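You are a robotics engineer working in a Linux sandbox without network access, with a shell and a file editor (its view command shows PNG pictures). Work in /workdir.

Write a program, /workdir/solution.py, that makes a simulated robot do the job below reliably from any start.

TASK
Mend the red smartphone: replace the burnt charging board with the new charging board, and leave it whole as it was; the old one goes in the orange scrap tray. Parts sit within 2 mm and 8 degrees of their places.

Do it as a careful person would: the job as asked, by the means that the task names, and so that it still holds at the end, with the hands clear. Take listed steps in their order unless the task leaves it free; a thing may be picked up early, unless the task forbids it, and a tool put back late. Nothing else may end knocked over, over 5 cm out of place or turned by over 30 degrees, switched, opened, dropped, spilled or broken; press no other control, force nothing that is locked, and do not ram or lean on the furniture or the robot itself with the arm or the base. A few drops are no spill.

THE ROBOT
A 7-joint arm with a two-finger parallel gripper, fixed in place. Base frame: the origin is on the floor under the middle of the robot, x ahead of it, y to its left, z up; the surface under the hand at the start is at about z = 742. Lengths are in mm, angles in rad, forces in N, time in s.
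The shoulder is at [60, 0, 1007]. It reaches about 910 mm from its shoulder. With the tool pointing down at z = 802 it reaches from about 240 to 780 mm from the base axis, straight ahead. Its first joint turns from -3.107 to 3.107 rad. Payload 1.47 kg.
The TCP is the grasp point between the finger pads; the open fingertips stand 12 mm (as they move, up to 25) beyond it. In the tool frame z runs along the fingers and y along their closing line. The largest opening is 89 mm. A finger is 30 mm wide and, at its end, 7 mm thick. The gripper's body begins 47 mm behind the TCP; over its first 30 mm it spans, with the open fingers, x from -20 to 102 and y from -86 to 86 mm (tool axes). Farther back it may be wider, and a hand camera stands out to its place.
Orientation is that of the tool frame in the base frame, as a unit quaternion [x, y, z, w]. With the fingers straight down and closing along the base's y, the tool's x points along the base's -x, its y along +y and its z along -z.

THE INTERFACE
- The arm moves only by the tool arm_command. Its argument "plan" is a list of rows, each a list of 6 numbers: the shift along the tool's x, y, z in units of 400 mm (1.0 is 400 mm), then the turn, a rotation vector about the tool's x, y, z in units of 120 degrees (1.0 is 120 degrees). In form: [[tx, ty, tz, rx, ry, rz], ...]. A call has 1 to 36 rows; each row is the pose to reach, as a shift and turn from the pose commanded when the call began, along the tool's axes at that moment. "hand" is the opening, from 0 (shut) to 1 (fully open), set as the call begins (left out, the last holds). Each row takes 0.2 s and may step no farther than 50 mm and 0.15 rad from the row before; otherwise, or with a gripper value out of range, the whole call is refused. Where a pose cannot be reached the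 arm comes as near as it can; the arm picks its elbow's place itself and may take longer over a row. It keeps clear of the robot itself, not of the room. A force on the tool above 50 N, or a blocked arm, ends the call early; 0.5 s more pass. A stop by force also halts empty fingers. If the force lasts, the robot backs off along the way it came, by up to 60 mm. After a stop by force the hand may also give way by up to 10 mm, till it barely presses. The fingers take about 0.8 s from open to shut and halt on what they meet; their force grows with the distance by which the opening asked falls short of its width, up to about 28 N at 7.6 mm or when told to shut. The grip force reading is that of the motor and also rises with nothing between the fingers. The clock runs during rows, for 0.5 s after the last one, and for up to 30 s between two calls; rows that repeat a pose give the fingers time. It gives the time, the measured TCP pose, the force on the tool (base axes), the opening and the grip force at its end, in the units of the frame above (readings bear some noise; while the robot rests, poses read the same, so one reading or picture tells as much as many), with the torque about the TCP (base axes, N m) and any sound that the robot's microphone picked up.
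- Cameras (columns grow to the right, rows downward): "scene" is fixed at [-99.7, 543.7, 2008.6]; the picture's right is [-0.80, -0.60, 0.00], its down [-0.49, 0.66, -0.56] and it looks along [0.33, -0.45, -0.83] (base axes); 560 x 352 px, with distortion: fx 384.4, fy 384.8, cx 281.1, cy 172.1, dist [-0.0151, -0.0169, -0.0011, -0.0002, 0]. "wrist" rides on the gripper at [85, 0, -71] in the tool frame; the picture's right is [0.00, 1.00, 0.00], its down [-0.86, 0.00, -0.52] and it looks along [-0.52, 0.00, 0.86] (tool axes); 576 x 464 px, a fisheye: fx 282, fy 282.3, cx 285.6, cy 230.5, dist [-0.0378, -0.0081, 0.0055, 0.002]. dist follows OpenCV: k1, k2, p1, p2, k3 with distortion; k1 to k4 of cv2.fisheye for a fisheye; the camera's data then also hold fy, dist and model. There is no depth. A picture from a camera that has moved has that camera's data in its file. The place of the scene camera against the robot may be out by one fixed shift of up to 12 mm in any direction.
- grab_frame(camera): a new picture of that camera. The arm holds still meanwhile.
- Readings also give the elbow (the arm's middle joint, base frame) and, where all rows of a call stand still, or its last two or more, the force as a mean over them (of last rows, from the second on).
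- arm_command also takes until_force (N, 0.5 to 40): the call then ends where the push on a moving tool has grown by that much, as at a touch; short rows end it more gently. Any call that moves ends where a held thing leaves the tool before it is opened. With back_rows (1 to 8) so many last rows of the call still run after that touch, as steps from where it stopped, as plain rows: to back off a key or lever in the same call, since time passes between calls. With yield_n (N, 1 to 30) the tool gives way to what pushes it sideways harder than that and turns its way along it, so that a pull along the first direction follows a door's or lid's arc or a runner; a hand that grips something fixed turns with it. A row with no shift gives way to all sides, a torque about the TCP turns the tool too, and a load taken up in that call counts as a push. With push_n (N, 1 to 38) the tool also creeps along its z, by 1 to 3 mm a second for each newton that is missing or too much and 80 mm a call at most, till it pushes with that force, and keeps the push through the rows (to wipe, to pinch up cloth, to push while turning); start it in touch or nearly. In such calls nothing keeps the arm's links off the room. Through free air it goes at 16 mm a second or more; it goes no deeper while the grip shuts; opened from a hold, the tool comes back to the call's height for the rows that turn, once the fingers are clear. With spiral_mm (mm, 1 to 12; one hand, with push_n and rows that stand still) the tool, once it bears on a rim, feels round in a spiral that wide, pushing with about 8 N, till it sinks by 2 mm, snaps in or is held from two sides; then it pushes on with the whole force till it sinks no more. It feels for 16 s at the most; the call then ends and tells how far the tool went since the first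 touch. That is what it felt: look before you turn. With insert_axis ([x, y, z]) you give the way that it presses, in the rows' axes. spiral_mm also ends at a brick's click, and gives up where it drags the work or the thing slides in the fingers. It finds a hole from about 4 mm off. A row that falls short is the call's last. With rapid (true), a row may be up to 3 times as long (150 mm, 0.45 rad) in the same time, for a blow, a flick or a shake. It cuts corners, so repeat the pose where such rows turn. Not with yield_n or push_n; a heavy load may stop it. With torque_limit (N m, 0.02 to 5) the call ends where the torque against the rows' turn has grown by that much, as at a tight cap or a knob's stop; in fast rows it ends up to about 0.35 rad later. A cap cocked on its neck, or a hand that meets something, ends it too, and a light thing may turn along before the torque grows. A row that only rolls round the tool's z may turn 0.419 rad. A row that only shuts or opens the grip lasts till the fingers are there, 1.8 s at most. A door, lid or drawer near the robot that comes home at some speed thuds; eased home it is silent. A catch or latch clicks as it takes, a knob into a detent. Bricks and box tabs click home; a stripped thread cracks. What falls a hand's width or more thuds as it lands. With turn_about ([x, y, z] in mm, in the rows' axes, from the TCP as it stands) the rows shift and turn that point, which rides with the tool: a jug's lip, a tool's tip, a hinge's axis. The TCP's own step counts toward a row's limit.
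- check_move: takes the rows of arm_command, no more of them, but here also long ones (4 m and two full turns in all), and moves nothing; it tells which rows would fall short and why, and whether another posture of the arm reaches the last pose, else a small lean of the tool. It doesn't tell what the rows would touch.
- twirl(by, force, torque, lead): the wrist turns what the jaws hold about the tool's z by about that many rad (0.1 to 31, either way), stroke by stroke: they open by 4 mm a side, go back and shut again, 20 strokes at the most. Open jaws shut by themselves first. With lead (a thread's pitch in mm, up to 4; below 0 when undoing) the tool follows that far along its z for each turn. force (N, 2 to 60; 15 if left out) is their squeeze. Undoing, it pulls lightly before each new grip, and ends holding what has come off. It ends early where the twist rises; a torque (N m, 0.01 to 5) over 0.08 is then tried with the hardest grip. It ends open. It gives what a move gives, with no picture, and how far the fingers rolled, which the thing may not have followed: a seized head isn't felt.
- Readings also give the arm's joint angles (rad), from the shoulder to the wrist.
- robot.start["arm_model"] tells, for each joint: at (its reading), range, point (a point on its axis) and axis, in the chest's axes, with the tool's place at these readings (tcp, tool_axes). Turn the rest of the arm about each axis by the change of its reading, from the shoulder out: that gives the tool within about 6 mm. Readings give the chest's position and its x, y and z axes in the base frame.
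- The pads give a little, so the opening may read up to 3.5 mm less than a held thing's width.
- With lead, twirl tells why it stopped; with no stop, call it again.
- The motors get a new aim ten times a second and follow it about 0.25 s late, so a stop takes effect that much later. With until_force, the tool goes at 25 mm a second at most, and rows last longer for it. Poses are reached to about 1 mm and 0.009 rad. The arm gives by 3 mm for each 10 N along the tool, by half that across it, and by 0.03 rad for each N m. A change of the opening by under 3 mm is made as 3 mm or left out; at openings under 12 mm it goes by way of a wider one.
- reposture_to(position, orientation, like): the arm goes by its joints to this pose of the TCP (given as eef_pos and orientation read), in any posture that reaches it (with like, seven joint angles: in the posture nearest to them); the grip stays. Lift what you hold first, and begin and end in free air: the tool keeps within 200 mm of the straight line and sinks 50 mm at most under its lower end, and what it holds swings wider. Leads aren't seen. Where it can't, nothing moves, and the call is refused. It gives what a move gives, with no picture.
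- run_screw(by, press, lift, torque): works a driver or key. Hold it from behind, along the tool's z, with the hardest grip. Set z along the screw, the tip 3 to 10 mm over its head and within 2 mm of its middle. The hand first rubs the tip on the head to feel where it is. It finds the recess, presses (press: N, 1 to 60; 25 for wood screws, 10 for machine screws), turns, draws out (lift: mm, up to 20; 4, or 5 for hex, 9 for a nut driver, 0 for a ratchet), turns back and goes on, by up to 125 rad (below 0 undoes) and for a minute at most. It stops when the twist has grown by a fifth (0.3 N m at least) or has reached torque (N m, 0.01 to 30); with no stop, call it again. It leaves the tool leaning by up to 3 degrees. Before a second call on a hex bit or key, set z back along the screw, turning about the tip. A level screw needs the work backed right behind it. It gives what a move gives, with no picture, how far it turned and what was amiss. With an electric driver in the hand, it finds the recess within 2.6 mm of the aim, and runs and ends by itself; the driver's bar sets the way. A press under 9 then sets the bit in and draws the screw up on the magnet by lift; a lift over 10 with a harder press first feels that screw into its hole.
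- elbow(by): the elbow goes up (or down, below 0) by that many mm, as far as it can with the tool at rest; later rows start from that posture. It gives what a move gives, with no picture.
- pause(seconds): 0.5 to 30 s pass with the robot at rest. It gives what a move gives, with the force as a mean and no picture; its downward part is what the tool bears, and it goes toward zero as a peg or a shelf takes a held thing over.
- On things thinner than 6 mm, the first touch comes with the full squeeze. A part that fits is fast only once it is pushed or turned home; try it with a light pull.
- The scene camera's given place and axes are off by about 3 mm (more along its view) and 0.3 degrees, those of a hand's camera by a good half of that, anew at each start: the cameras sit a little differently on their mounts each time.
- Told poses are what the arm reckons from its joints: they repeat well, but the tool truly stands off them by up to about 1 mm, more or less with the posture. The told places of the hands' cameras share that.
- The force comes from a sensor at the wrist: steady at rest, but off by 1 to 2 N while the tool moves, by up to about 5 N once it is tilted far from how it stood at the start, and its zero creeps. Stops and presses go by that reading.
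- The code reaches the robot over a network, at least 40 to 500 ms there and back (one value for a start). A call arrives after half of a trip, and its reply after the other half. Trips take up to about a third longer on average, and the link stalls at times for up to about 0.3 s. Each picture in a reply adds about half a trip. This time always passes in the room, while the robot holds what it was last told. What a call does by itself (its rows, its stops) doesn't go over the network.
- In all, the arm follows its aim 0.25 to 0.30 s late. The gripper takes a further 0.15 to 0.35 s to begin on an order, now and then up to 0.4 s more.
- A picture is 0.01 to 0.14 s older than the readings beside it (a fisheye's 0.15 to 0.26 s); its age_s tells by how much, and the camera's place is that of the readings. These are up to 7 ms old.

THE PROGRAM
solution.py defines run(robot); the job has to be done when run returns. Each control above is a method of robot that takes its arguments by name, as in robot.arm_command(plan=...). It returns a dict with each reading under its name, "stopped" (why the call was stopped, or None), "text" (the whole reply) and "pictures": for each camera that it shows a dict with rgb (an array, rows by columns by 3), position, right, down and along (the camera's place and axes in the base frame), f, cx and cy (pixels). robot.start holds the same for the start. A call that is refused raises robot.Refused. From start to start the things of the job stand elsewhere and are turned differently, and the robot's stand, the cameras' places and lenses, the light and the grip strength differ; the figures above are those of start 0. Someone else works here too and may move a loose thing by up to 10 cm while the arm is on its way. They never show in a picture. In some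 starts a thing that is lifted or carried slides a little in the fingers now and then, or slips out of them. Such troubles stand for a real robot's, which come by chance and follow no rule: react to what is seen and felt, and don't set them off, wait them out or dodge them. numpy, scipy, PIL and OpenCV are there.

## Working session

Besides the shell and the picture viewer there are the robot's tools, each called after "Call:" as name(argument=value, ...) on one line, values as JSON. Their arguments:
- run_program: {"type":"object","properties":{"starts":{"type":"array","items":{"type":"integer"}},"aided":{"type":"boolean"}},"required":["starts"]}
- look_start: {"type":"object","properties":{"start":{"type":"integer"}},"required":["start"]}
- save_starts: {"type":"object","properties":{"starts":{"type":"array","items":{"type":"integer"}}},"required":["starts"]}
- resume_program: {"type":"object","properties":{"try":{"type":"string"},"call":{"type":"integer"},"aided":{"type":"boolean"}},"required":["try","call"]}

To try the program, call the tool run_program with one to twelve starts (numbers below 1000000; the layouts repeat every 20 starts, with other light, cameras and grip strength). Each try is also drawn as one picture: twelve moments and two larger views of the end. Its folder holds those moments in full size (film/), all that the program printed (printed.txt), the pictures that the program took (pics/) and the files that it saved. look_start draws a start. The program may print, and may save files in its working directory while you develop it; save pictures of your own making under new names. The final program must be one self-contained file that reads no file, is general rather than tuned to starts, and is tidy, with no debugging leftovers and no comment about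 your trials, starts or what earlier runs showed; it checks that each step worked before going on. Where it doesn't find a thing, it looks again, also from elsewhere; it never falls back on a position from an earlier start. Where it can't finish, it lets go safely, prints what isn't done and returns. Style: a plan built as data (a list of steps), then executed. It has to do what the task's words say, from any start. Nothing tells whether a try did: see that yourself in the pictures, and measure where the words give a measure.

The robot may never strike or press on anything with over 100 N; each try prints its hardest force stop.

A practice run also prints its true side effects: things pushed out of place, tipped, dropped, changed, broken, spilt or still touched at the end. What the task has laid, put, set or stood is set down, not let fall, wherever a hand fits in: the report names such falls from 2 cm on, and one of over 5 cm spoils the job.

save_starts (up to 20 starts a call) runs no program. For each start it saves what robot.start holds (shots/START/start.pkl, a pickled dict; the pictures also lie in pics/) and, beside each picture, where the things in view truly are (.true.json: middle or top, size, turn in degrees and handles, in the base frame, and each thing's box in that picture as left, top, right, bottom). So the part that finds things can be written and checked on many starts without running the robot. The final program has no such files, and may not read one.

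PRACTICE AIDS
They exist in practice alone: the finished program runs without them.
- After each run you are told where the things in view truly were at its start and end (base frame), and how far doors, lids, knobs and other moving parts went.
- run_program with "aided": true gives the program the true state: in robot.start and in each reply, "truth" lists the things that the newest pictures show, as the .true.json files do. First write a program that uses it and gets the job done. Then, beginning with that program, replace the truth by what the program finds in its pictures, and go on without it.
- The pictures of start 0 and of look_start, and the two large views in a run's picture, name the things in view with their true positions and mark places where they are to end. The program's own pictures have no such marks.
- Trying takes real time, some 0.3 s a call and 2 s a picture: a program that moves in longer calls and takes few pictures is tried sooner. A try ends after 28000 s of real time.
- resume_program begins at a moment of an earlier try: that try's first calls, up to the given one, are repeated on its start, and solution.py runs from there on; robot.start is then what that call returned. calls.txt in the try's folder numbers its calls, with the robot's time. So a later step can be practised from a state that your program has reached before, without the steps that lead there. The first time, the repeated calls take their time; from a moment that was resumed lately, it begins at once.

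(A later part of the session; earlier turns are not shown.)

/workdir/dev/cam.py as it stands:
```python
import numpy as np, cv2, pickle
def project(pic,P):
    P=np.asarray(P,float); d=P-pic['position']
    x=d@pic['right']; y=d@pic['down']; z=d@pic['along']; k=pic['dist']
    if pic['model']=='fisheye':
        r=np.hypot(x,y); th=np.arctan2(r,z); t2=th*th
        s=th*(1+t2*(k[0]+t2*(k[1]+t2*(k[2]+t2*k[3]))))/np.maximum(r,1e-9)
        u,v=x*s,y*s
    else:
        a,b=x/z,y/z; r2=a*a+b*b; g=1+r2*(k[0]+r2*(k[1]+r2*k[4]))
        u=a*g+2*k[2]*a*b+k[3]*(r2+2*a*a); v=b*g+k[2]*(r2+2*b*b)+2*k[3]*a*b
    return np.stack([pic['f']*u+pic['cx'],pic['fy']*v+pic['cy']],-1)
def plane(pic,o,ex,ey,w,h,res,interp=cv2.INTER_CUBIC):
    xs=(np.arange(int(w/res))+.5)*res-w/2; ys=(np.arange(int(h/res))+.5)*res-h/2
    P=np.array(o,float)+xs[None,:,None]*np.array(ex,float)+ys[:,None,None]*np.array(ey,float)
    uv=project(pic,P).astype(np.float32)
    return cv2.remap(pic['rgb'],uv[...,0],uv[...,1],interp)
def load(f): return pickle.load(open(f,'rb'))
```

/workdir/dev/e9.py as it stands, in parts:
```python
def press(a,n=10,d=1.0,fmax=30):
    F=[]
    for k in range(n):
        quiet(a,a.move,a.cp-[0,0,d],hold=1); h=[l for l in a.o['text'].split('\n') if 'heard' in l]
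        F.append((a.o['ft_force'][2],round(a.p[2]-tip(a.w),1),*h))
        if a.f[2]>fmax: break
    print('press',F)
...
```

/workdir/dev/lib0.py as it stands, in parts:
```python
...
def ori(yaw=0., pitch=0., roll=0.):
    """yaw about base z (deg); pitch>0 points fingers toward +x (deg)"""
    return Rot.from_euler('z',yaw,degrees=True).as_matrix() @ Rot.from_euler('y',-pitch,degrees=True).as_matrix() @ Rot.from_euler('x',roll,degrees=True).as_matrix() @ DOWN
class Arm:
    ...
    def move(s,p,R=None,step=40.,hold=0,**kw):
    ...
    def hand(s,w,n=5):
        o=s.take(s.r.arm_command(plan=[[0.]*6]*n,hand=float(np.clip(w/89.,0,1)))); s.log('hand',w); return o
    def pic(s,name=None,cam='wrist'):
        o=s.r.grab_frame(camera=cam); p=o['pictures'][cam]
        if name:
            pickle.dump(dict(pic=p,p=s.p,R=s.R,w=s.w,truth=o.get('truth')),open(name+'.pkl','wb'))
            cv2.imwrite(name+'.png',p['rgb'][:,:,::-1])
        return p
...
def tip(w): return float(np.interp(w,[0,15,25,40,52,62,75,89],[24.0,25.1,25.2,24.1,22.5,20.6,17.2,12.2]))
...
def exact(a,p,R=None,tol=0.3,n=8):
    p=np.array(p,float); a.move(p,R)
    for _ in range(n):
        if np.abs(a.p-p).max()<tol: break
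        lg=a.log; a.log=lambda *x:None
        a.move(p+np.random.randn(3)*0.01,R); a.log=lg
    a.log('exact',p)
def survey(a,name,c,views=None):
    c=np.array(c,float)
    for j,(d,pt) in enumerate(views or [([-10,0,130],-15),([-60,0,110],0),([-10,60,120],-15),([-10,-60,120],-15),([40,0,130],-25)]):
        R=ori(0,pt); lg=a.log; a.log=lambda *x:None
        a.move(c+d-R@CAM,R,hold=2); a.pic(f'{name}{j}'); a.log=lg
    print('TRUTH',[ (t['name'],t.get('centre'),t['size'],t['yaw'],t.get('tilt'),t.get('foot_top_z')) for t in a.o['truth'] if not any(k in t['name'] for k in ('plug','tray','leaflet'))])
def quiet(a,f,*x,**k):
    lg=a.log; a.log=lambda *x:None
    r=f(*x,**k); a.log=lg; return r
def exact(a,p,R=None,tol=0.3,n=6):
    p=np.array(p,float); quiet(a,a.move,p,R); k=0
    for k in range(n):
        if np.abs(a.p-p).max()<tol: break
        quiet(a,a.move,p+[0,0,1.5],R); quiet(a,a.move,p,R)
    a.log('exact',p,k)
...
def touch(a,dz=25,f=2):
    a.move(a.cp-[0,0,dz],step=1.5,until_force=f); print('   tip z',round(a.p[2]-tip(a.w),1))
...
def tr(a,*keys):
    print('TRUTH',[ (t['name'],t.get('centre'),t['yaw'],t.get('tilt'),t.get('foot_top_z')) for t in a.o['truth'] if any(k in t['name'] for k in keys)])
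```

Call:
resume_program(try="013_start1", call=139, aided=true)

```text
start 1: the program ran to its end; ended at 275 s after 76 calls; force stops 0; side effects: none; picture: runs/014_start1/film.png
truly, at the start (base frame, mm): new charging board middle [495.0, 122.0, 744.0], turned -96.0 degrees; battery cover middle [470.0, 300.0, 769.0], turned -90.0 degrees; orange scrap tray top [400.0, 168.0, 746.0], turned -14.0 degrees; scrap tray middle [400.0, 168.0, 752.0], turned -14.0 degrees; white plug middle [444.0, 42.0, 746.0], turned 0.0 degrees; black plug middle [396.0, 44.0, 748.0], turned 0.0 degrees; yellow plug middle [348.0, 44.0, 748.0], turned 0.0 degrees; red plug middle [300.0, 44.0, 748.0], turned 0.0 degrees; leaflet middle [745.0, 404.0, 873.0], turned -92.0 degrees
truly, at the end (base frame, mm): new charging board middle [495.0, 122.0, 744.0], turned -96.0 degrees; used battery middle [551.0, 425.0, 751.0], turned -90.0 degrees; ringer speaker middle [330.0, 328.0, 744.0], turned -90.0 degrees; bottom cover middle [476.0, 425.0, 748.0], turned -90.0 degrees; battery cover middle [330.0, 421.0, 746.0], turned -90.0 degrees; burnt charging board middle [402.0, 170.0, 748.0], turned -90.0 degrees; orange scrap tray top [401.0, 169.0, 746.0], turned -14.0 degrees; scrap tray middle [401.0, 169.0, 752.0], turned -14.0 degrees; white plug middle [444.0, 42.0, 746.0], turned 0.0 degrees; leaflet middle [745.0, 404.0, 873.0], turned -92.0 degrees; black plug middle [396.0, 44.0, 748.0], turned 0.0 degrees; yellow plug middle [348.0, 44.0, 748.0], turned 0.0 degrees; red plug middle [300.0, 44.0, 748.0], turned 0.0 degrees
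, [402.0, 170.0, 748.0], -90.0, 0, [746.0, 751.0])]
TRUTH [('new charging board', [495.0, 122.0, 744.0], [50.0, 17.0, 5.0], -96.0, 0, [742.0, 747.0]), ('used battery', [551.0, 425.0, 751.0], [50.0, 66.0, 5.0], -90.0, 0, [749.0, 754.0]), ('ringer speaker', [330.0, 328.0, 744.0], [19.0, 15.0, 4.0], -90.0, 0, [742.0, 746.0]), ('bottom cover', [476.0, 425.0, 748.0], [55.0, 24.0, 5.0], -90.0, 0, [745.0, 750.0]), ('battery cover', [330.0, 421.0, 746.0], [60.0, 126.0, 8.0], -90.0, 0, [742.0, 750.0]), ('burnt charging board', [402.0, 170.0, 748.0], [50.0, 17.0, 5.0], -90.0, 0, [746.0, 751.0])]
exact [495.  122.3 775. ] 9 t 236.2 [495.3, 122.8, 775.0] F [-0.3, -0.8, -0.1] w 58.0 g 0.1  
move [495.  122.3 750. ] {'until_force': 2} t 238.1 [495.2, 123.0, 770.4] F [-0.1, -0.7, 0.1] w 58.0 g 0.0 stopped in row 6: the force on the tool changed by as much as was aske 
   tip z 749.0
hand 0 t 241.8 [494.5, 122.3, 773.6] F [-0.02, -0.59, -0.26] w 0.0 g 21.7  
TRUTH [('new charging board', [495.0, 122.0, 744.0], -96.0, 0, [742.0, 747.0])]
[494.3 122.4 843.2]
exact [420.3 300.  796. ] 9 t 256.4 [420.4, 299.7, 795.7] F [-0.2, -0.3, 0.2] w 0.0 g 22.1  
TRUTH [('new charging board', [495.0, 122.0, 744.0], -96.0, 0, [742.0, 747.0])]
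move [420.3 300.  771. ] {'until_force': 2} t 258.6 [420.2, 299.6, 791.3] F [-0.3, -0.4, 0.5] w 0.0 g 22.0 stopped in row 5: the force on the tool changed by as much as was aske 
   tip z 767.3
TRUTH [('new charging board', [495.0, 122.0, 744.0], -96.0, 0, [742.0, 747.0])]
press [(2.6, np.float64(767.3)), (4.9, np.float64(767.3)), (7.2, np.float64(767.3)), (9.4, np.float64(767.3)), (11.7, np.float64(767.3)), (13.9, np.float64(767.3)), (15.9, np.float64(767.3)), (18.3, np.float64(767.3))]
TRUTH [('new charging board', [495.0, 122.0, 744.0], -96.0, 0, [742.0, 747.0])]
hand 56 t 271.9 [420.2, 299.3, 790.9] F [-0.27, -0.67, 0.21] w 56.5 g 0.0  
TRUTH [('new charging board', [495.0, 122.0, 744.0], -96.0, 0, [742.0, 747.0])]
TRUTH [('new charging board', [495.0, 122.0, 744.0], [50.0, 17.0, 5.0], -96.0, 0, [742.0, 747.0]), ('used battery', [551.0, 425.0, 751.0], [50.0, 66.0, 5.0], -90.0, 0, [749.0, 754.0]), ('ringer speaker', [330.0, 328.0, 744.0], [19.0, 15.0, 4.0], -90.0, 0, [742.0, 746.0]), ('bottom cover', [476.0, 425.0, 748.0], [55.0, 24.0, 5.0], -90.0, 0, [745.0, 750.0]), ('battery cover', [330.0, 421.0, 746.0], [60.0, 126.0, 8.0], -90.0, 0, [742.0, 750.0]), ('burnt charging board', [402.0, 170.0, 748.0], [50.0, 17.0, 5.0], -90.0, 0, [746.0, 751.0])]
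```

```bash
cd /workdir; cat runs/014_start1/printed.txt | cut -c1-330|head -9; tail -1 runs/014_start1/calls.txt; python3 - <<'EOF'
import sys; sys.path.insert(0,'dev')
from cam import *
r='runs/014_start1/'
im=[cv2.resize((255*(cv2.imread(r+n+'.png')[y:y+180,170:400]/255.)**.7).astype(np.uint8),None,fx=2.4,fy=2.4,interpolation=cv2.INTER_CUBIC) for n,y in (('hb1',180),('t0',60),('t1',150),('hn1',180),('hn2',180),('u0',60))]
cv2.imwrite('view/b.png',np.vstack([np.hstack(im[:3]),np.hstack(im[3:])]))
EOF
```

```text
move [330. 330. 753.] {'until_force': 2} t 181.3 [329.8, 329.8, 769.1] F [-0.3, -0.4, 0.4] w 14.8 g 28.3 stopped in row 8: the force on the tool changed by as much as was aske 
   tip z 744.0
TRUTH [('ringer speaker', [330.0, 328.0, 744.0], -90.0, 0, [742.0, 746.0])]
exact [420. 300. 794.] 1 t 190.5 [420.2, 300.0, 795.7] F [-0.5, -0.8, 0.3] w 54.7 g 0.0  
move [420.  300.  770.2] {'until_force': 2} t 192.7 [419.0, 299.2, 787.7] F [-0.5, -0.6, 0.4] w 54.7 g 0.1 stopped in row 7: the force on the tool changed by as much as was aske 
   tip z 765.7
hand 0 t 195.3 [419.5, 299.1, 788.1] F [-1.66, -2.18, 1.71] w 54.0 g 28.0  
pull [(4.1, 790.9, 50.0, ''), (0.2, 790.9, 50.0, ''), (0.2, 792.1, 50.0, ''), (0.1, 793.9, 50.0, ''), (0.2, 795.1, 50.0, ''), (-0.1, 797.0, 50.0, '')]
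move [400. 168. 755.] {'until_force': 2} t 211.0 [401.2, 168.6, 776.5] F [0.0, -0.7, 0.2] w 50.0 g 27.8 stopped in row 6: the force on the tool changed by as much as was aske 
215 275.0 s grab_frame
```

View /workdir/view/b.png

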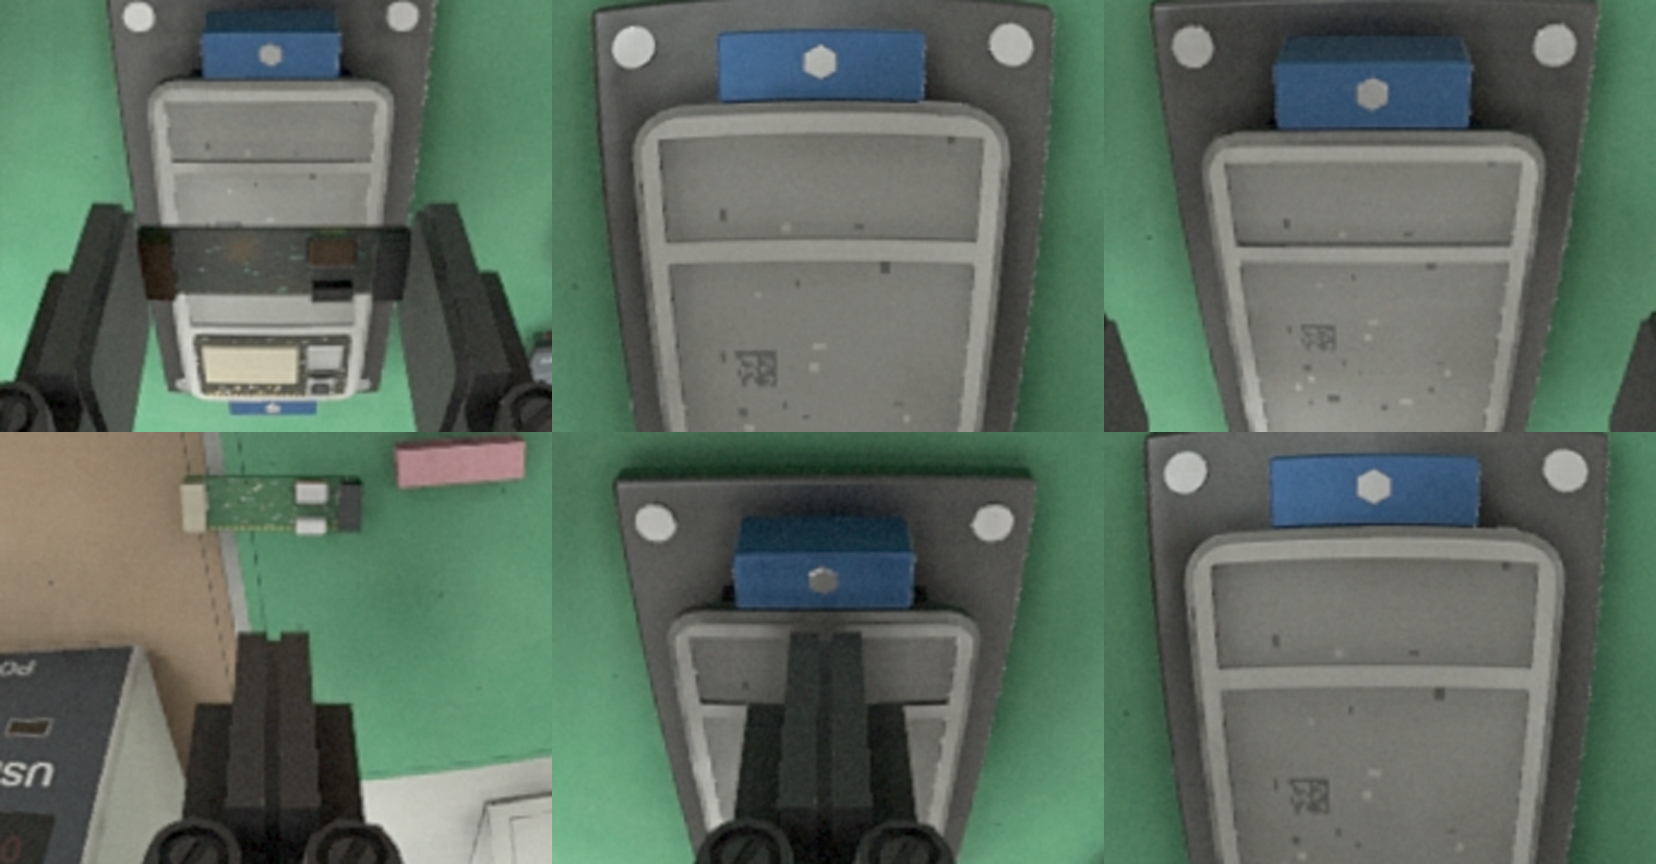

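```bash
cd /workdir
grep -n grab runs/014_start1/calls.txt | tail -9 | tr '\n' ' '; python3 - <<'EOF'
s=open('dev/e9.py').read()
open('dev/lib0.py','a').write(s[:s.index('def run')].replace("round(a.p[2]-tip(a.w),1)","round(float(a.p[2]-tip(a.w)),1)"))
EOF
cat > dev/e10.py <<'EOF'
def Q(a,*x,**k): return quiet(a,a.move,*x,**k)
def shutpress(a,p,R,fmax=30):
    Q(a,a.cp+[0,0,15],hand=10/89,hold=3); Q(a,[p[0],p[1],a.cp[2]],R); touch(a); press(a,16,fmax=fmax); Q(a,a.cp+[0,0,30])
def run(robot):
    a=Arm(robot)
    Q(a,[495,122,860],ori(-6,0),hand=53.5/89)
    exact(a,[495,121.3,775]); touch(a); Q(a,a.cp+[0,0,1.8+tip(50)-tip(54)]); a.hand(0,7); a.pic('hn0')
    Q(a,a.cp+[0,0,70]); a.pic('hn1'); tr(a,'new'); print(a.p)
    Q(a,[420,300,830],ori(0,0)); exact(a,[420.3,300,796]); a.pic('hn2'); tr(a,'new')
    touch(a); tr(a,'new'); press(a,8,fmax=10); tr(a,'new')
    a.hand(56); Q(a,[420,300,830]); tr(a,'new')
    survey(a,'u',[420,300,768],[([-20,0,105],0)])
    R=ori(-90,-7); off=R@np.array([-15,0,25.2])
    Q(a,[330,330,850],R,hand=22/89); exact(a,np.array([330,328-9,750])-off); touch(a); a.hand(0,7); Q(a,a.cp+[0,0,50]); a.pic('hs0')
    exact(a,np.array([420.3,300-16,772])-off); a.pic('hs1'); tr(a,'speak'); touch(a); press(a,12,fmax=25); tr(a,'speak','new')
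    a.hand(22); Q(a,a.cp+[0,0,50]); tr(a,'speak','new')
    Q(a,[420,300,850],ori(0,0),hand=1)
    survey(a,'v',[420,300,768],[([-20,0,105],0)])
EOF
cat dev/lib0.py dev/e10.py > solution.py
```

```text
158:158 205.4 s grab_frame 165:165 217.4 s grab_frame 167:167 219.3 s grab_frame 169:169 221.3 s grab_frame 171:171 223.2 s grab_frame 187:187 242.0 s grab_frame 189:189 243.5 s grab_frame 202:202 256.7 s grab_frame 215:215 275.0 s grab_frame 
```

Call:
resume_program(try="014_start1", call=171, aided=true)

```text
start 1: the program ran to its end; ended at 299 s after 56 calls; force stops 0; side effects: none; picture: runs/015_start1/film.png
truly, at the start (base frame, mm): new charging board middle [495.0, 122.0, 744.0], turned -96.0 degrees; battery cover middle [470.0, 300.0, 769.0], turned -90.0 degrees; orange scrap tray top [400.0, 168.0, 746.0], turned -14.0 degrees; scrap tray middle [400.0, 168.0, 752.0], turned -14.0 degrees; white plug middle [444.0, 42.0, 746.0], turned 0.0 degrees; black plug middle [396.0, 44.0, 748.0], turned 0.0 degrees; yellow plug middle [348.0, 44.0, 748.0], turned 0.0 degrees; red plug middle [300.0, 44.0, 748.0], turned 0.0 degrees; leaflet middle [745.0, 404.0, 873.0], turned -92.0 degrees
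truly, at the end (base frame, mm): new charging board middle [495.0, 122.0, 744.0], turned -96.0 degrees; used battery middle [551.0, 425.0, 751.0], turned -90.0 degrees; ringer speaker middle [420.0, 293.0, 768.0], turned -90.0 degrees; bottom cover middle [476.0, 425.0, 748.0], turned -90.0 degrees; battery cover middle [330.0, 421.0, 746.0], turned -90.0 degrees; burnt charging board middle [402.0, 170.0, 748.0], turned -90.0 degrees; orange scrap tray top [401.0, 169.0, 746.0], turned -14.0 degrees; scrap tray middle [401.0, 169.0, 752.0], turned -14.0 degrees; white plug middle [444.0, 42.0, 746.0], turned 0.0 degrees; leaflet middle [745.0, 404.0, 873.0], turned -92.0 degrees; black plug middle [396.0, 44.0, 748.0], turned 0.0 degrees; yellow plug middle [348.0, 44.0, 748.0], turned 0.0 degrees; red plug middle [300.0, 44.0, 748.0], turned 0.0 degrees
.9] F [-0.31, -0.72, 0.19] w 56.2 g 0.1  
TRUTH [('new charging board', [495.0, 122.0, 744.0], -96.0, 0, [742.0, 747.0])]
TRUTH [('new charging board', [495.0, 122.0, 744.0], [50.0, 17.0, 5.0], -96.0, 0, [742.0, 747.0]), ('used battery', [551.0, 425.0, 751.0], [50.0, 66.0, 5.0], -90.0, 0, [749.0, 754.0]), ('ringer speaker', [330.0, 328.0, 744.0], [19.0, 15.0, 4.0], -90.0, 0, [742.0, 746.0]), ('bottom cover', [476.0, 425.0, 748.0], [55.0, 24.0, 5.0], -90.0, 0, [745.0, 750.0]), ('battery cover', [330.0, 421.0, 746.0], [60.0, 126.0, 8.0], -90.0, 0, [742.0, 750.0]), ('burnt charging board', [402.0, 170.0, 748.0], [50.0, 17.0, 5.0], -90.0, 0, [746.0, 751.0])]
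exact [330.  330.8 776.8] 1 t 260.4 [329.8, 330.6, 777.9] F [-0.2, -0.2, 0.0] w 22.0 g 0.0  
move [330.  330.8 753. ] {'until_force': 2} t 262.7 [329.8, 331.0, 768.9] F [-0.3, -0.6, 0.3] w 22.0 g 0.1 stopped in row 8: the force on the tool changed by as much as was aske 
   tip z 743.7
hand 0 t 265.5 [329.8, 331.0, 769.1] F [-0.18, -0.68, 0.43] w 14.8 g 27.9  
exact [420.3 295.8 798.8] 5 t 273.4 [420.3, 296.0, 801.0] F [0.0, -0.3, 0.1] w 14.8 g 27.9  
TRUTH [('ringer speaker', [420.0, 293.0, 776.0], -90.0, 0, [774.0, 778.0])]
move [420.3 295.8 775. ] {'until_force': 2} t 275.5 [420.0, 296.7, 796.5] F [-0.3, 0.1, 0.1] w 14.8 g 27.7 stopped in row 4: the force on the tool changed by as much as was aske 
   tip z 771.4
press [(0.2, 770.5), (0.2, 769.6), (2.6, 769.5), (4.7, 769.5), (6.1, 769.4), (8.0, 769.4), (10.0, 769.4), (12.1, 769.3), (13.1, 768.4, 'heard: snap'), (14.9, 768.4), (16.9, 768.4), (19.9, 768.3)]
TRUTH [('new charging board', [495.0, 122.0, 744.0], -96.0, 0, [742.0, 747.0]), ('ringer speaker', [420.0, 294.0, 769.0], -90.0, 0, [767.0, 771.0])]
hand 22 t 292.5 [420.7, 297.0, 793.7] F [-0.35, -0.69, 0.12] w 22.0 g 0.0  
TRUTH [('new charging board', [495.0, 122.0, 744.0], -96.0, 0, [742.0, 747.0]), ('ringer speaker', [420.0, 293.0, 768.0], -90.0, 0, [766.0, 770.0])]
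TRUTH [('new charging board', [495.0, 122.0, 744.0], [50.0, 17.0, 5.0], -96.0, 0, [742.0, 747.0]), ('used battery', [551.0, 425.0, 751.0], [50.0, 66.0, 5.0], -90.0, 0, [749.0, 754.0]), ('ringer speaker', [420.0, 293.0, 768.0], [19.0, 15.0, 4.0], -90.0, 0, [766.0, 770.0]), ('bottom cover', [476.0, 425.0, 748.0], [55.0, 24.0, 5.0], -90.0, 0, [745.0, 750.0]), ('battery cover', [330.0, 421.0, 746.0], [60.0, 126.0, 8.0], -90.0, 0, [742.0, 750.0]), ('burnt charging board', [402.0, 170.0, 748.0], [50.0, 17.0, 5.0], -90.0, 0, [746.0, 751.0])]
```

```bash
cd /workdir; cat runs/015_start1/printed.txt | cut -c1-330|head -12; tail -1 runs/015_start1/calls.txt; python3 - <<'EOF'
import sys; sys.path.insert(0,'dev')
from cam import *
r='runs/015_start1/'
im=[cv2.resize((255*(cv2.imread(r+n+'.png')[y:y+180,170:400]/255.)**.7).astype(np.uint8),None,fx=2.4,fy=2.4,interpolation=cv2.INTER_CUBIC) for n,y in (('hn1',180),('hn2',180),('u0',60),('hs0',180),('hs1',180),('v0',60))]
cv2.imwrite('view/b.png',np.vstack([np.hstack(im[:3]),np.hstack(im[3:])]))
EOF
```

```text
exact [495.  121.3 775. ] 1 t 227.3 [495.2, 121.4, 775.6] F [-0.3, -0.5, 0.1] w 52.9 g 0.0  
move [495.  121.3 751.2] {'until_force': 2} t 229.4 [495.4, 121.2, 769.4] F [-0.5, -0.8, 0.1] w 52.9 g 0.1 stopped in row 7: the force on the tool changed by as much as was aske 
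   tip z 747.1
hand 0 t 233.2 [494.9, 121.3, 772.1] F [-0.23, -0.88, -0.13] w 0.0 g 21.9  
TRUTH [('new charging board', [495.0, 122.0, 744.0], -96.0, 0, [742.0, 747.0])]
[494.6 121.1 841.7]
exact [420.3 300.  796. ] 2 t 240.2 [420.3, 299.8, 796.0] F [-0.4, -0.6, 0.1] w 0.0 g 21.6  
TRUTH [('new charging board', [495.0, 122.0, 744.0], -96.0, 0, [742.0, 747.0])]
move [420.3 300.  771. ] {'until_force': 2} t 242.2 [420.3, 300.0, 791.1] F [-0.3, -0.6, 0.2] w 0.0 g 22.3 stopped in row 5: the force on the tool changed by as much as was aske 
   tip z 767.1
TRUTH [('new charging board', [495.0, 122.0, 744.0], -96.0, 0, [742.0, 747.0])]
press [(2.4, 767.1), (4.9, 767.1), (6.8, 767.1), (9.1, 767.1), (11.4, 767.1)]
227 299.1 s grab_frame
```

View /workdir/view/b.png

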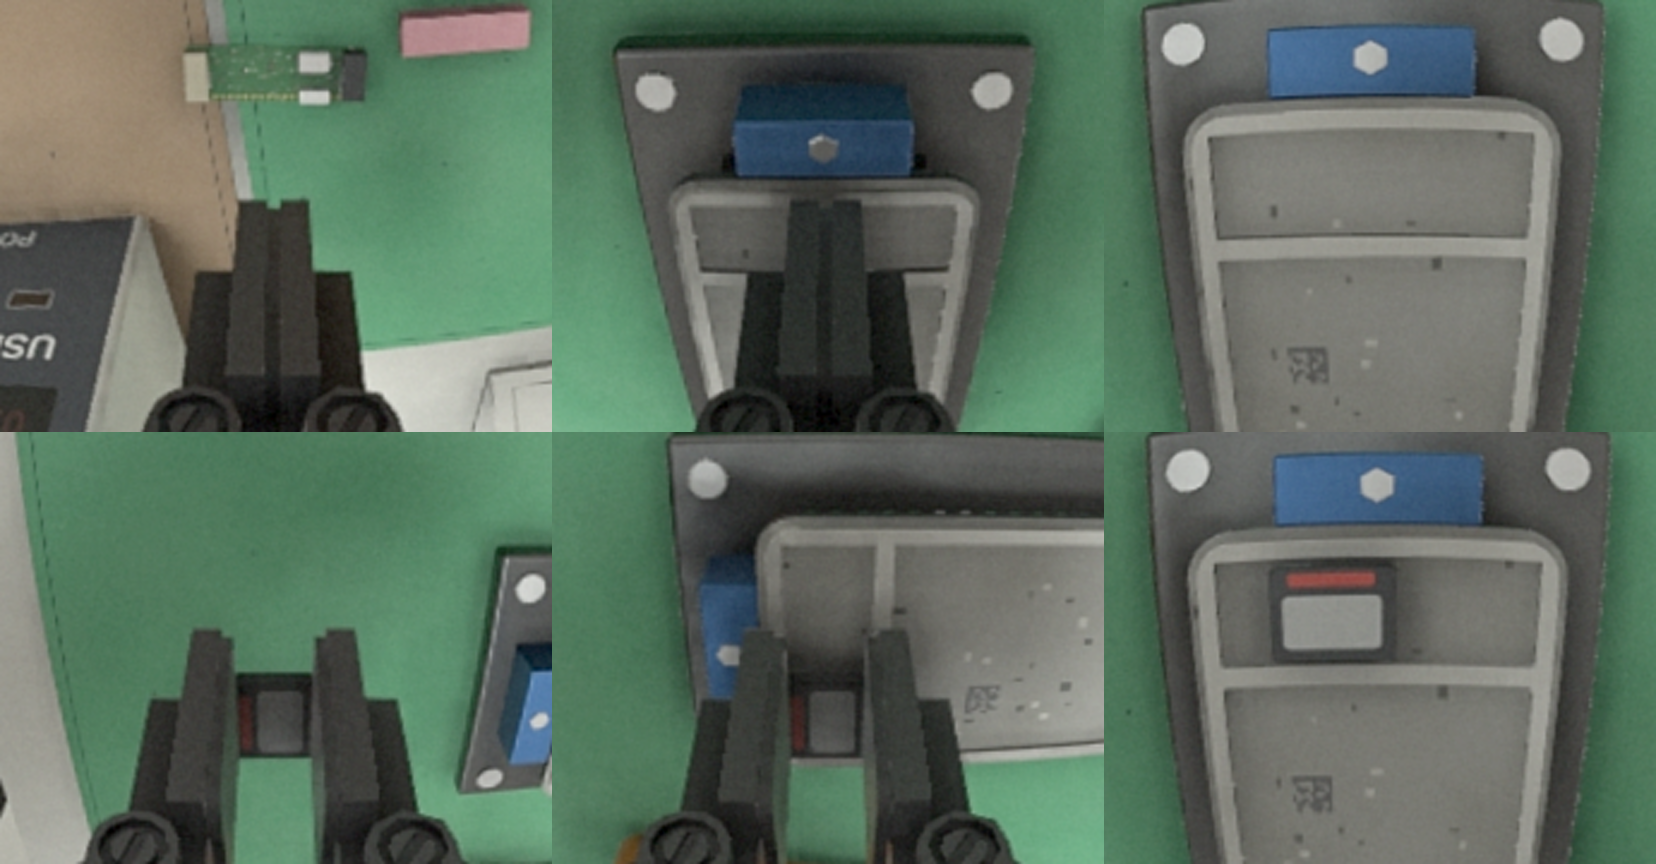

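```bash
cd /workdir
cat > dev/e11.py <<'EOF'
def Q(a,*x,**k): return quiet(a,a.move,*x,**k)
def run(robot):
    a=Arm(robot); a.log=lambda *x:None
    for dx,dy,yaw in [(0,0,0),(.5,0,0),(1,0,0),(1.5,0,0),(2,0,0),(-.5,0,0),(-1,0,0),(-1.5,0,0),(-2,0,0),(0,.5,0),(0,1,0),(0,1.5,0),(0,-.5,0),(0,-1,0),(0,-1.5,0),(0,0,1),(0,0,2),(0,0,3),(0,0,0)]:
        exact(a,[419.8+dx,300+dy,795],ori(yaw,0)); p=a.p.copy()
        a.move(a.cp-[0,0,8],step=1.5,until_force=4)
        print((dx,dy,yaw),'from',np.round(p-[419.8,300,0],1),'to',np.round(a.p-[419.8,300,0],1),a.o['ft_force'],a.w)
        a.move(a.cp+[0,0,5])
EOF
cat dev/lib0.py dev/e11.py > solution.py
```

```text
(no output)
```

Call:
resume_program(try="014_start1", call=158, aided=true)

```text
start 1: the program ran to its end; ended at 394 s after 170 calls; force stops 0; side effects: pr burnt is still touched; picture: runs/016_start1/film.png
truly, at the start (base frame, mm): new charging board middle [495.0, 122.0, 744.0], turned -96.0 degrees; battery cover middle [470.0, 300.0, 769.0], turned -90.0 degrees; orange scrap tray top [400.0, 168.0, 746.0], turned -14.0 degrees; scrap tray middle [400.0, 168.0, 752.0], turned -14.0 degrees; white plug middle [444.0, 42.0, 746.0], turned 0.0 degrees; black plug middle [396.0, 44.0, 748.0], turned 0.0 degrees; yellow plug middle [348.0, 44.0, 748.0], turned 0.0 degrees; red plug middle [300.0, 44.0, 748.0], turned 0.0 degrees; leaflet middle [745.0, 404.0, 873.0], turned -92.0 degrees
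truly, at the end (base frame, mm): new charging board middle [495.0, 122.0, 744.0], turned -96.0 degrees; used battery middle [551.0, 425.0, 751.0], turned -90.0 degrees; ringer speaker middle [330.0, 328.0, 744.0], turned -90.0 degrees; bottom cover middle [476.0, 425.0, 748.0], turned -90.0 degrees; battery cover middle [330.0, 421.0, 746.0], turned -90.0 degrees; burnt charging board middle [421.0, 300.0, 773.0], turned -90.0 degrees; orange scrap tray top [400.0, 168.0, 746.0], turned -14.0 degrees; scrap tray middle [400.0, 168.0, 752.0], turned -14.0 degrees; black plug middle [396.0, 44.0, 748.0], turned 0.0 degrees; white plug middle [444.0, 42.0, 746.0], turned 0.0 degrees; yellow plug middle [348.0, 44.0, 748.0], turned 0.0 degrees; red plug middle [300.0, 44.0, 748.0], turned 0.0 degrees; leaflet middle [745.0, 404.0, 873.0], turned -92.0 degrees
(0, 0, 0) from [ 0.000e+00 -2.000e-01  7.953e+02] to [ 2.00e-01 -2.00e-01  7.91e+02] [-0.6, -0.8, 0.2] 50.0
(0.5, 0, 0) from [-2.00e-01 -1.00e-01  7.95e+02] to [  0.    0.  791.1] [-0.3, -0.7, 0.0] 50.0
(1, 0, 0) from [  1.5   0.  795.1] to [1.400e+00 1.000e-01 7.913e+02] [-0.7, -0.8, 0.2] 50.0
(1.5, 0, 0) from [1.600e+00 1.000e-01 7.969e+02] to [ 1.200e+00 -1.000e-01  7.914e+02] [0.0, -0.6, 0.7] 50.0
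(2, 0, 0) from [2.500e+00 1.000e-01 7.953e+02] to [2.500e+00 5.000e-01 7.913e+02] [-0.1, -0.4, 0.7] 50.0
(-0.5, 0, 0) from [-4.000e-01 -1.000e-01  7.961e+02] to [-6.000e-01 -7.000e-01  7.905e+02] [0.3, -0.5, -0.2] 50.0
(-1, 0, 0) from [-1.200e+00  2.000e-01  7.967e+02] to [-8.00e-01  7.00e-01  7.91e+02] [-0.4, -0.5, 0.7] 50.0
(-1.5, 0, 0) from [-1.600e+00 -1.000e-01  7.952e+02] to [ -1.    0.  791.4] [-0.3, -0.2, 0.4] 50.0
(-2, 0, 0) from [-1.800e+00  2.000e-01  7.964e+02] to [-2.300e+00 -2.000e-01  7.913e+02] [-0.5, -0.7, 0.4] 50.0
(0, 0.5, 0) from [1.000e-01 5.000e-01 7.952e+02] to [6.00e-01 8.00e-01 7.91e+02] [-0.3, -0.6, 0.3] 50.0
(0, 1, 0) from [-3.000e-01  1.600e+00  7.951e+02] to [  0.    1.3 791. ] [-0.4, -0.6, 0.2] 50.0
(0, 1.5, 0) from [  0.    1.4 795.3] to [-1.00e-01  1.50e+00  7.91e+02] [-0.4, -0.5, 0.6] 50.0
(0, -0.5, 0) from [-1.000e+00 -7.000e-01  7.947e+02] to [-2.000e-01 -5.000e-01  7.898e+02] [-0.7, -0.5, 0.9] 50.0
(0, -1, 0) from [ 2.000e-01 -1.400e+00  7.952e+02] to [ 4.000e-01 -1.400e+00  7.908e+02] [-0.7, 0.1, 0.2] 50.0
(0, -1.5, 0) from [  0.   -1.  795.6] to [ 1.000e-01 -1.900e+00  7.911e+02] [-0.6, -0.2, 0.6] 50.0
(0, 0, 1) from [-1.000e-01 -6.000e-01  7.949e+02] to [-2.000e-01 -6.000e-01  7.905e+02] [-0.9, -0.5, -0.2] 50.0
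(0, 0, 2) from [ 0.000e+00 -1.000e-01  7.947e+02] to [-2.000e-01  1.000e-01  7.907e+02] [-0.8, -0.6, 0.1] 50.0
(0, 0, 3) from [-1.000e-01  2.000e-01  7.948e+02] to [5.00e-01 2.00e-01 7.91e+02] [-0.4, -0.6, 0.0] 50.0
(0, 0, 0) from [ 1.000e-01 -1.000e-01  7.966e+02] to [-1.0e-01 -4.0e-01  7.9e+02] [-1.3, -0.9, 0.6] 50.0
```

```bash
cd /workdir; cat > dev/e11.py <<'EOF'
np.set_printoptions(suppress=True)
def run(robot):
    a=Arm(robot); a.log=lambda *x:None
    for dx,dy,yaw in [(0,0,0),(.4,0,0),(.8,0,0),(1.2,0,0),(2,0,0),(-.4,0,0),(-.8,0,0),(-1.2,0,0),(-2,0,0),(0,.4,0),(0,.8,0),(0,1.5,0),(0,-.4,0),(0,-.8,0),(0,-1.2,0),(0,-2,0),(0,-.3,1),(0,-.3,2),(0,-.3,-1),(0,0,0)]:
        exact(a,[419.8+dx,300+dy,793],ori(yaw,0)); p=a.p.copy()
        a.move([a.cp[0],a.cp[1],788.3],step=1.5,hold=2)
        print((dx,dy,yaw),np.round(a.p-[419.8,300,790],1),a.o['mean force'])
        if (dx,dy,yaw)==(0,0,0): a.pic()
        a.move(a.cp+[0,0,5])
EOF
cat dev/lib0.py dev/e11.py > solution.py
```

```text
(no output)
```

Call:
resume_program(try="014_start1", call=158, aided=true)

```text
start 1: the program ran to its end; ended at 424 s after 200 calls; force stops 0; side effects: pr burnt is still touched; picture: runs/017_start1/film.png
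truly, at the start (base frame, mm): new charging board middle [495.0, 122.0, 744.0], turned -96.0 degrees; battery cover middle [470.0, 300.0, 769.0], turned -90.0 degrees; orange scrap tray top [400.0, 168.0, 746.0], turned -14.0 degrees; scrap tray middle [400.0, 168.0, 752.0], turned -14.0 degrees; white plug middle [444.0, 42.0, 746.0], turned 0.0 degrees; black plug middle [396.0, 44.0, 748.0], turned 0.0 degrees; yellow plug middle [348.0, 44.0, 748.0], turned 0.0 degrees; red plug middle [300.0, 44.0, 748.0], turned 0.0 degrees; leaflet middle [745.0, 404.0, 873.0], turned -92.0 degrees
truly, at the end (base frame, mm): new charging board middle [495.0, 122.0, 744.0], turned -96.0 degrees; used battery middle [551.0, 425.0, 751.0], turned -90.0 degrees; ringer speaker middle [330.0, 328.0, 744.0], turned -90.0 degrees; bottom cover middle [476.0, 425.0, 748.0], turned -90.0 degrees; battery cover middle [330.0, 421.0, 746.0], turned -90.0 degrees; burnt charging board middle [420.0, 301.0, 771.0], turned -90.0 degrees; orange scrap tray top [400.0, 168.0, 746.0], turned -14.0 degrees; scrap tray middle [400.0, 168.0, 752.0], turned -14.0 degrees; black plug middle [396.0, 44.0, 748.0], turned 0.0 degrees; white plug middle [444.0, 42.0, 746.0], turned 0.0 degrees; yellow plug middle [348.0, 44.0, 748.0], turned 0.0 degrees; red plug middle [300.0, 44.0, 748.0], turned 0.0 degrees; leaflet middle [745.0, 404.0, 873.0], turned -92.0 degrees
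(0, 0, 0) [ 0.4 -0.3  0.9] [-2.76, -2.49, 6.97]
(0.4, 0, 0) [0.3 0.  1.3] [-2.76, -2.41, 7.06]
(0.8, 0, 0) [0.5 0.  1.3] [-2.7, -2.54, 6.94]
(1.2, 0, 0) [2.1 0.7 1.4] [-0.65, -0.91, 5.45]
(2, 0, 0) [2.5 0.1 1.5] [-2.63, -2.33, 6.48]
(-0.4, 0, 0) [0.4 0.8 1.1] [-1.41, -1.87, 6.12]
(-0.8, 0, 0) [-0.3 -0.4  0.7] [-2.35, -2.75, 6.14]
(-1.2, 0, 0) [-1.1  0.5  1.1] [-1.88, -1.84, 5.82]
(-2, 0, 0) [-0.6 -0.5 -0.2] [0.0, -1.36, 3.8]
(0, 0.4, 0) [0.6 0.6 1.2] [-2.66, -2.19, 7.02]
(0, 0.8, 0) [1.1 0.8 1. ] [-1.1, -0.07, 5.47]
(0, 1.5, 0) [-0.1  2.   1.1] [-1.78, -1.38, 4.47]
(0, -0.4, 0) [ 0.2 -0.5  0.6] [-1.87, -2.27, 3.68]
(0, -0.8, 0) [ 0.1 -0.3 -0.3] [-1.45, -1.33, 3.42]
(0, -1.2, 0) [ 0.1 -1.1  0. ] [-1.45, 0.57, 2.2]
(0, -2, 0) [ 0.1 -1.9  1.1] [-0.93, -0.64, 3.53]
(0, -0.3, 1) [-0.3 -0.2  0.6] [-2.24, -1.63, 3.94]
(0, -0.3, 2) [-0.1 -0.3  0.7] [-3.13, -1.48, 5.05]
(0, -0.3, -1) [ 0.2 -0.4  0.6] [-2.78, -3.25, 6.28]
(0, 0, 0) [0.3 1.2 0.9] [-2.23, -2.13, 5.71]
```

```bash
cd /workdir
python3 - <<'EOF'
import sys; sys.path.insert(0,'dev')
from cam import *
ims=[]
for w in (89,52,25):
    d=load(f'runs/004_start1/fing{w}.pkl'); p=d['pic']
    x0={89:110,52:160,25:190}[w]
    im=cv2.resize((255*(p['rgb'][250:400,x0:x0+110,::-1]/255.)**.5).astype(np.uint8),None,fx=5,fy=5,interpolation=cv2.INTER_CUBIC)
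    t=np.interp(d['w'],[0,15,25,40,52,62,75,89],[24.0,25.1,25.2,24.1,22.5,20.6,17.2,12.2]); h=d['w']/2
    for x,y,z in [(15,-h,t),(15,-h-7,t),(-15,-h,t),(15,-h,t-30),(15,-h-7,t-30),(-15,-h,t-30)]:
        uv=project(p,d['p']+d['R']@np.array([x,y,z])); q=(uv-[x0,250]+.5)*5-.5
        cv2.circle(im,(int(q[0]),int(q[1])),3,(0,0,255),-1)
    ims.append(im)
cv2.imwrite('view/a.png',np.hstack(ims))
EOF
```

```text
(no output)
```

View /workdir/view/a.png

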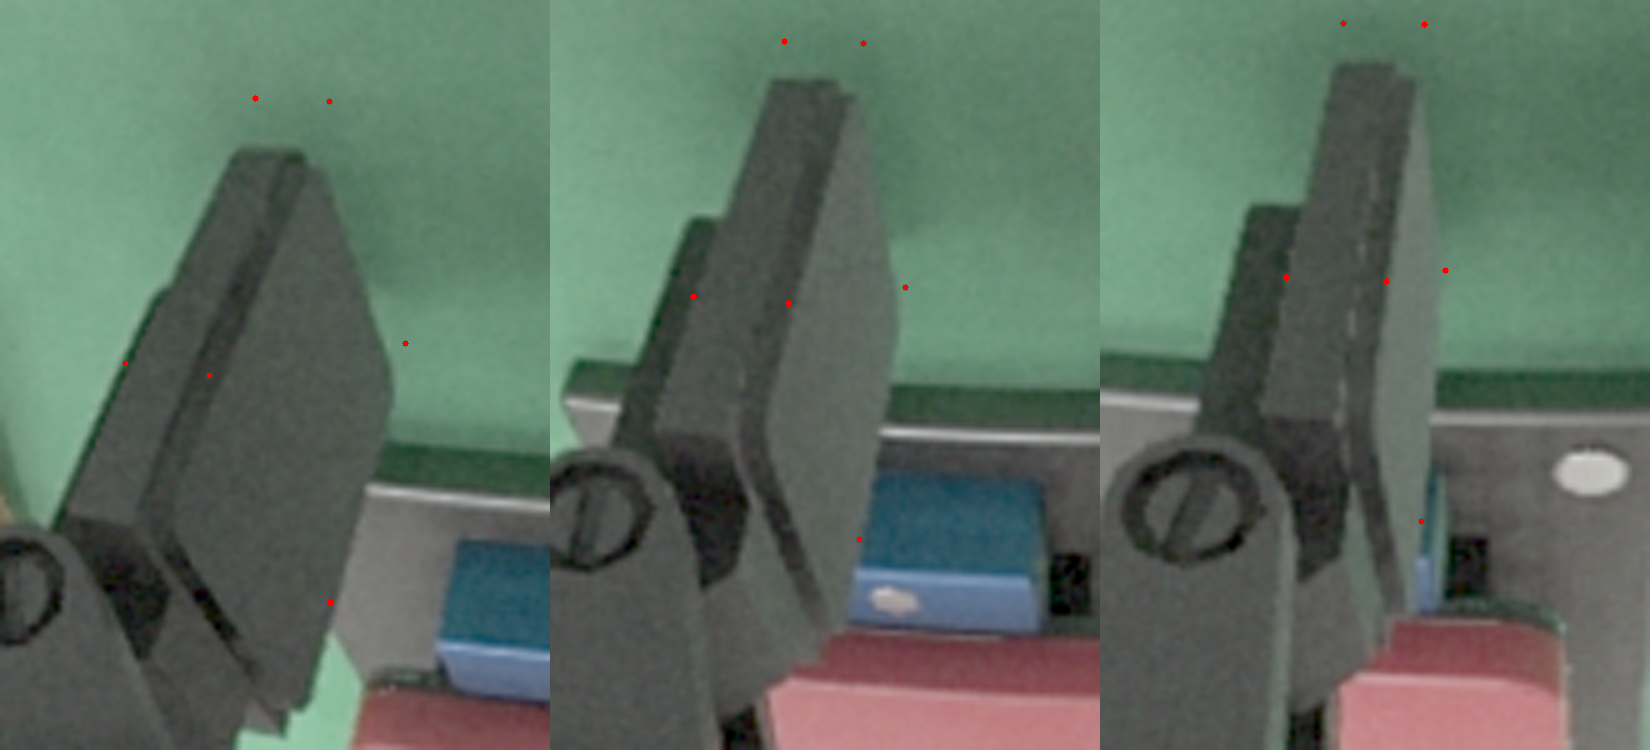

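```bash
cd /workdir; python3 - <<'EOF'
import sys; sys.path.insert(0,'dev')
from cam import *
from scipy.spatial.transform import Rotation as Rot
ims=[]
for i in range(20):
    s=load(f'shots/{i}/start.pkl'); p=s['pictures']['wrist']
    R=Rot.from_quat(s['orientation']).as_matrix(); P=np.array(s['eef_pos'])
    print(i,np.round(R.T@(p['position']-P),1),np.round(R.T@p['along'],3),p['f'],p['cx'],p['cy'],s['width']) if i<4 else 0
    row=[]
    for sg in (-1,1):
        uv=project(p,P+R@np.array([15,sg*48,12.2])); x0,y0=int(uv[0])-17,int(uv[1])-6
        im=cv2.resize((255*(p['rgb'][y0:y0+36,x0:x0+34,::-1]/255.)**.6).astype(np.uint8),None,fx=5,fy=5,interpolation=cv2.INTER_CUBIC)
        for y in (44.45,51.45):
            q=(project(p,P+R@np.array([15,sg*y,12.2]))-[x0,y0]+.5)*5-.5
            cv2.circle(im,(int(q[0]),int(q[1])),3,(0,0,255),-1)
        row.append(im)
    ims.append(np.hstack(row))
cv2.imwrite('view/a.png',np.vstack([np.hstack(ims[k:k+4]) for k in range(0,12,4)]))
EOF
```

```text
0 [ 85.3   0.9 -71.2] [-0.516  0.001  0.856] 282.0 285.6 230.5 88.7
1 [ 85.    0.6 -71. ] [-0.516  0.001  0.856] 282.0 285.6 230.5 88.9
2 [ 85.5   0.8 -71.1] [-0.517  0.001  0.856] 282.0 285.6 230.5 88.8
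3 [ 84.6  -0.7 -71.1] [-0.517  0.     0.856] 282.0 285.6 230.5 88.7
```

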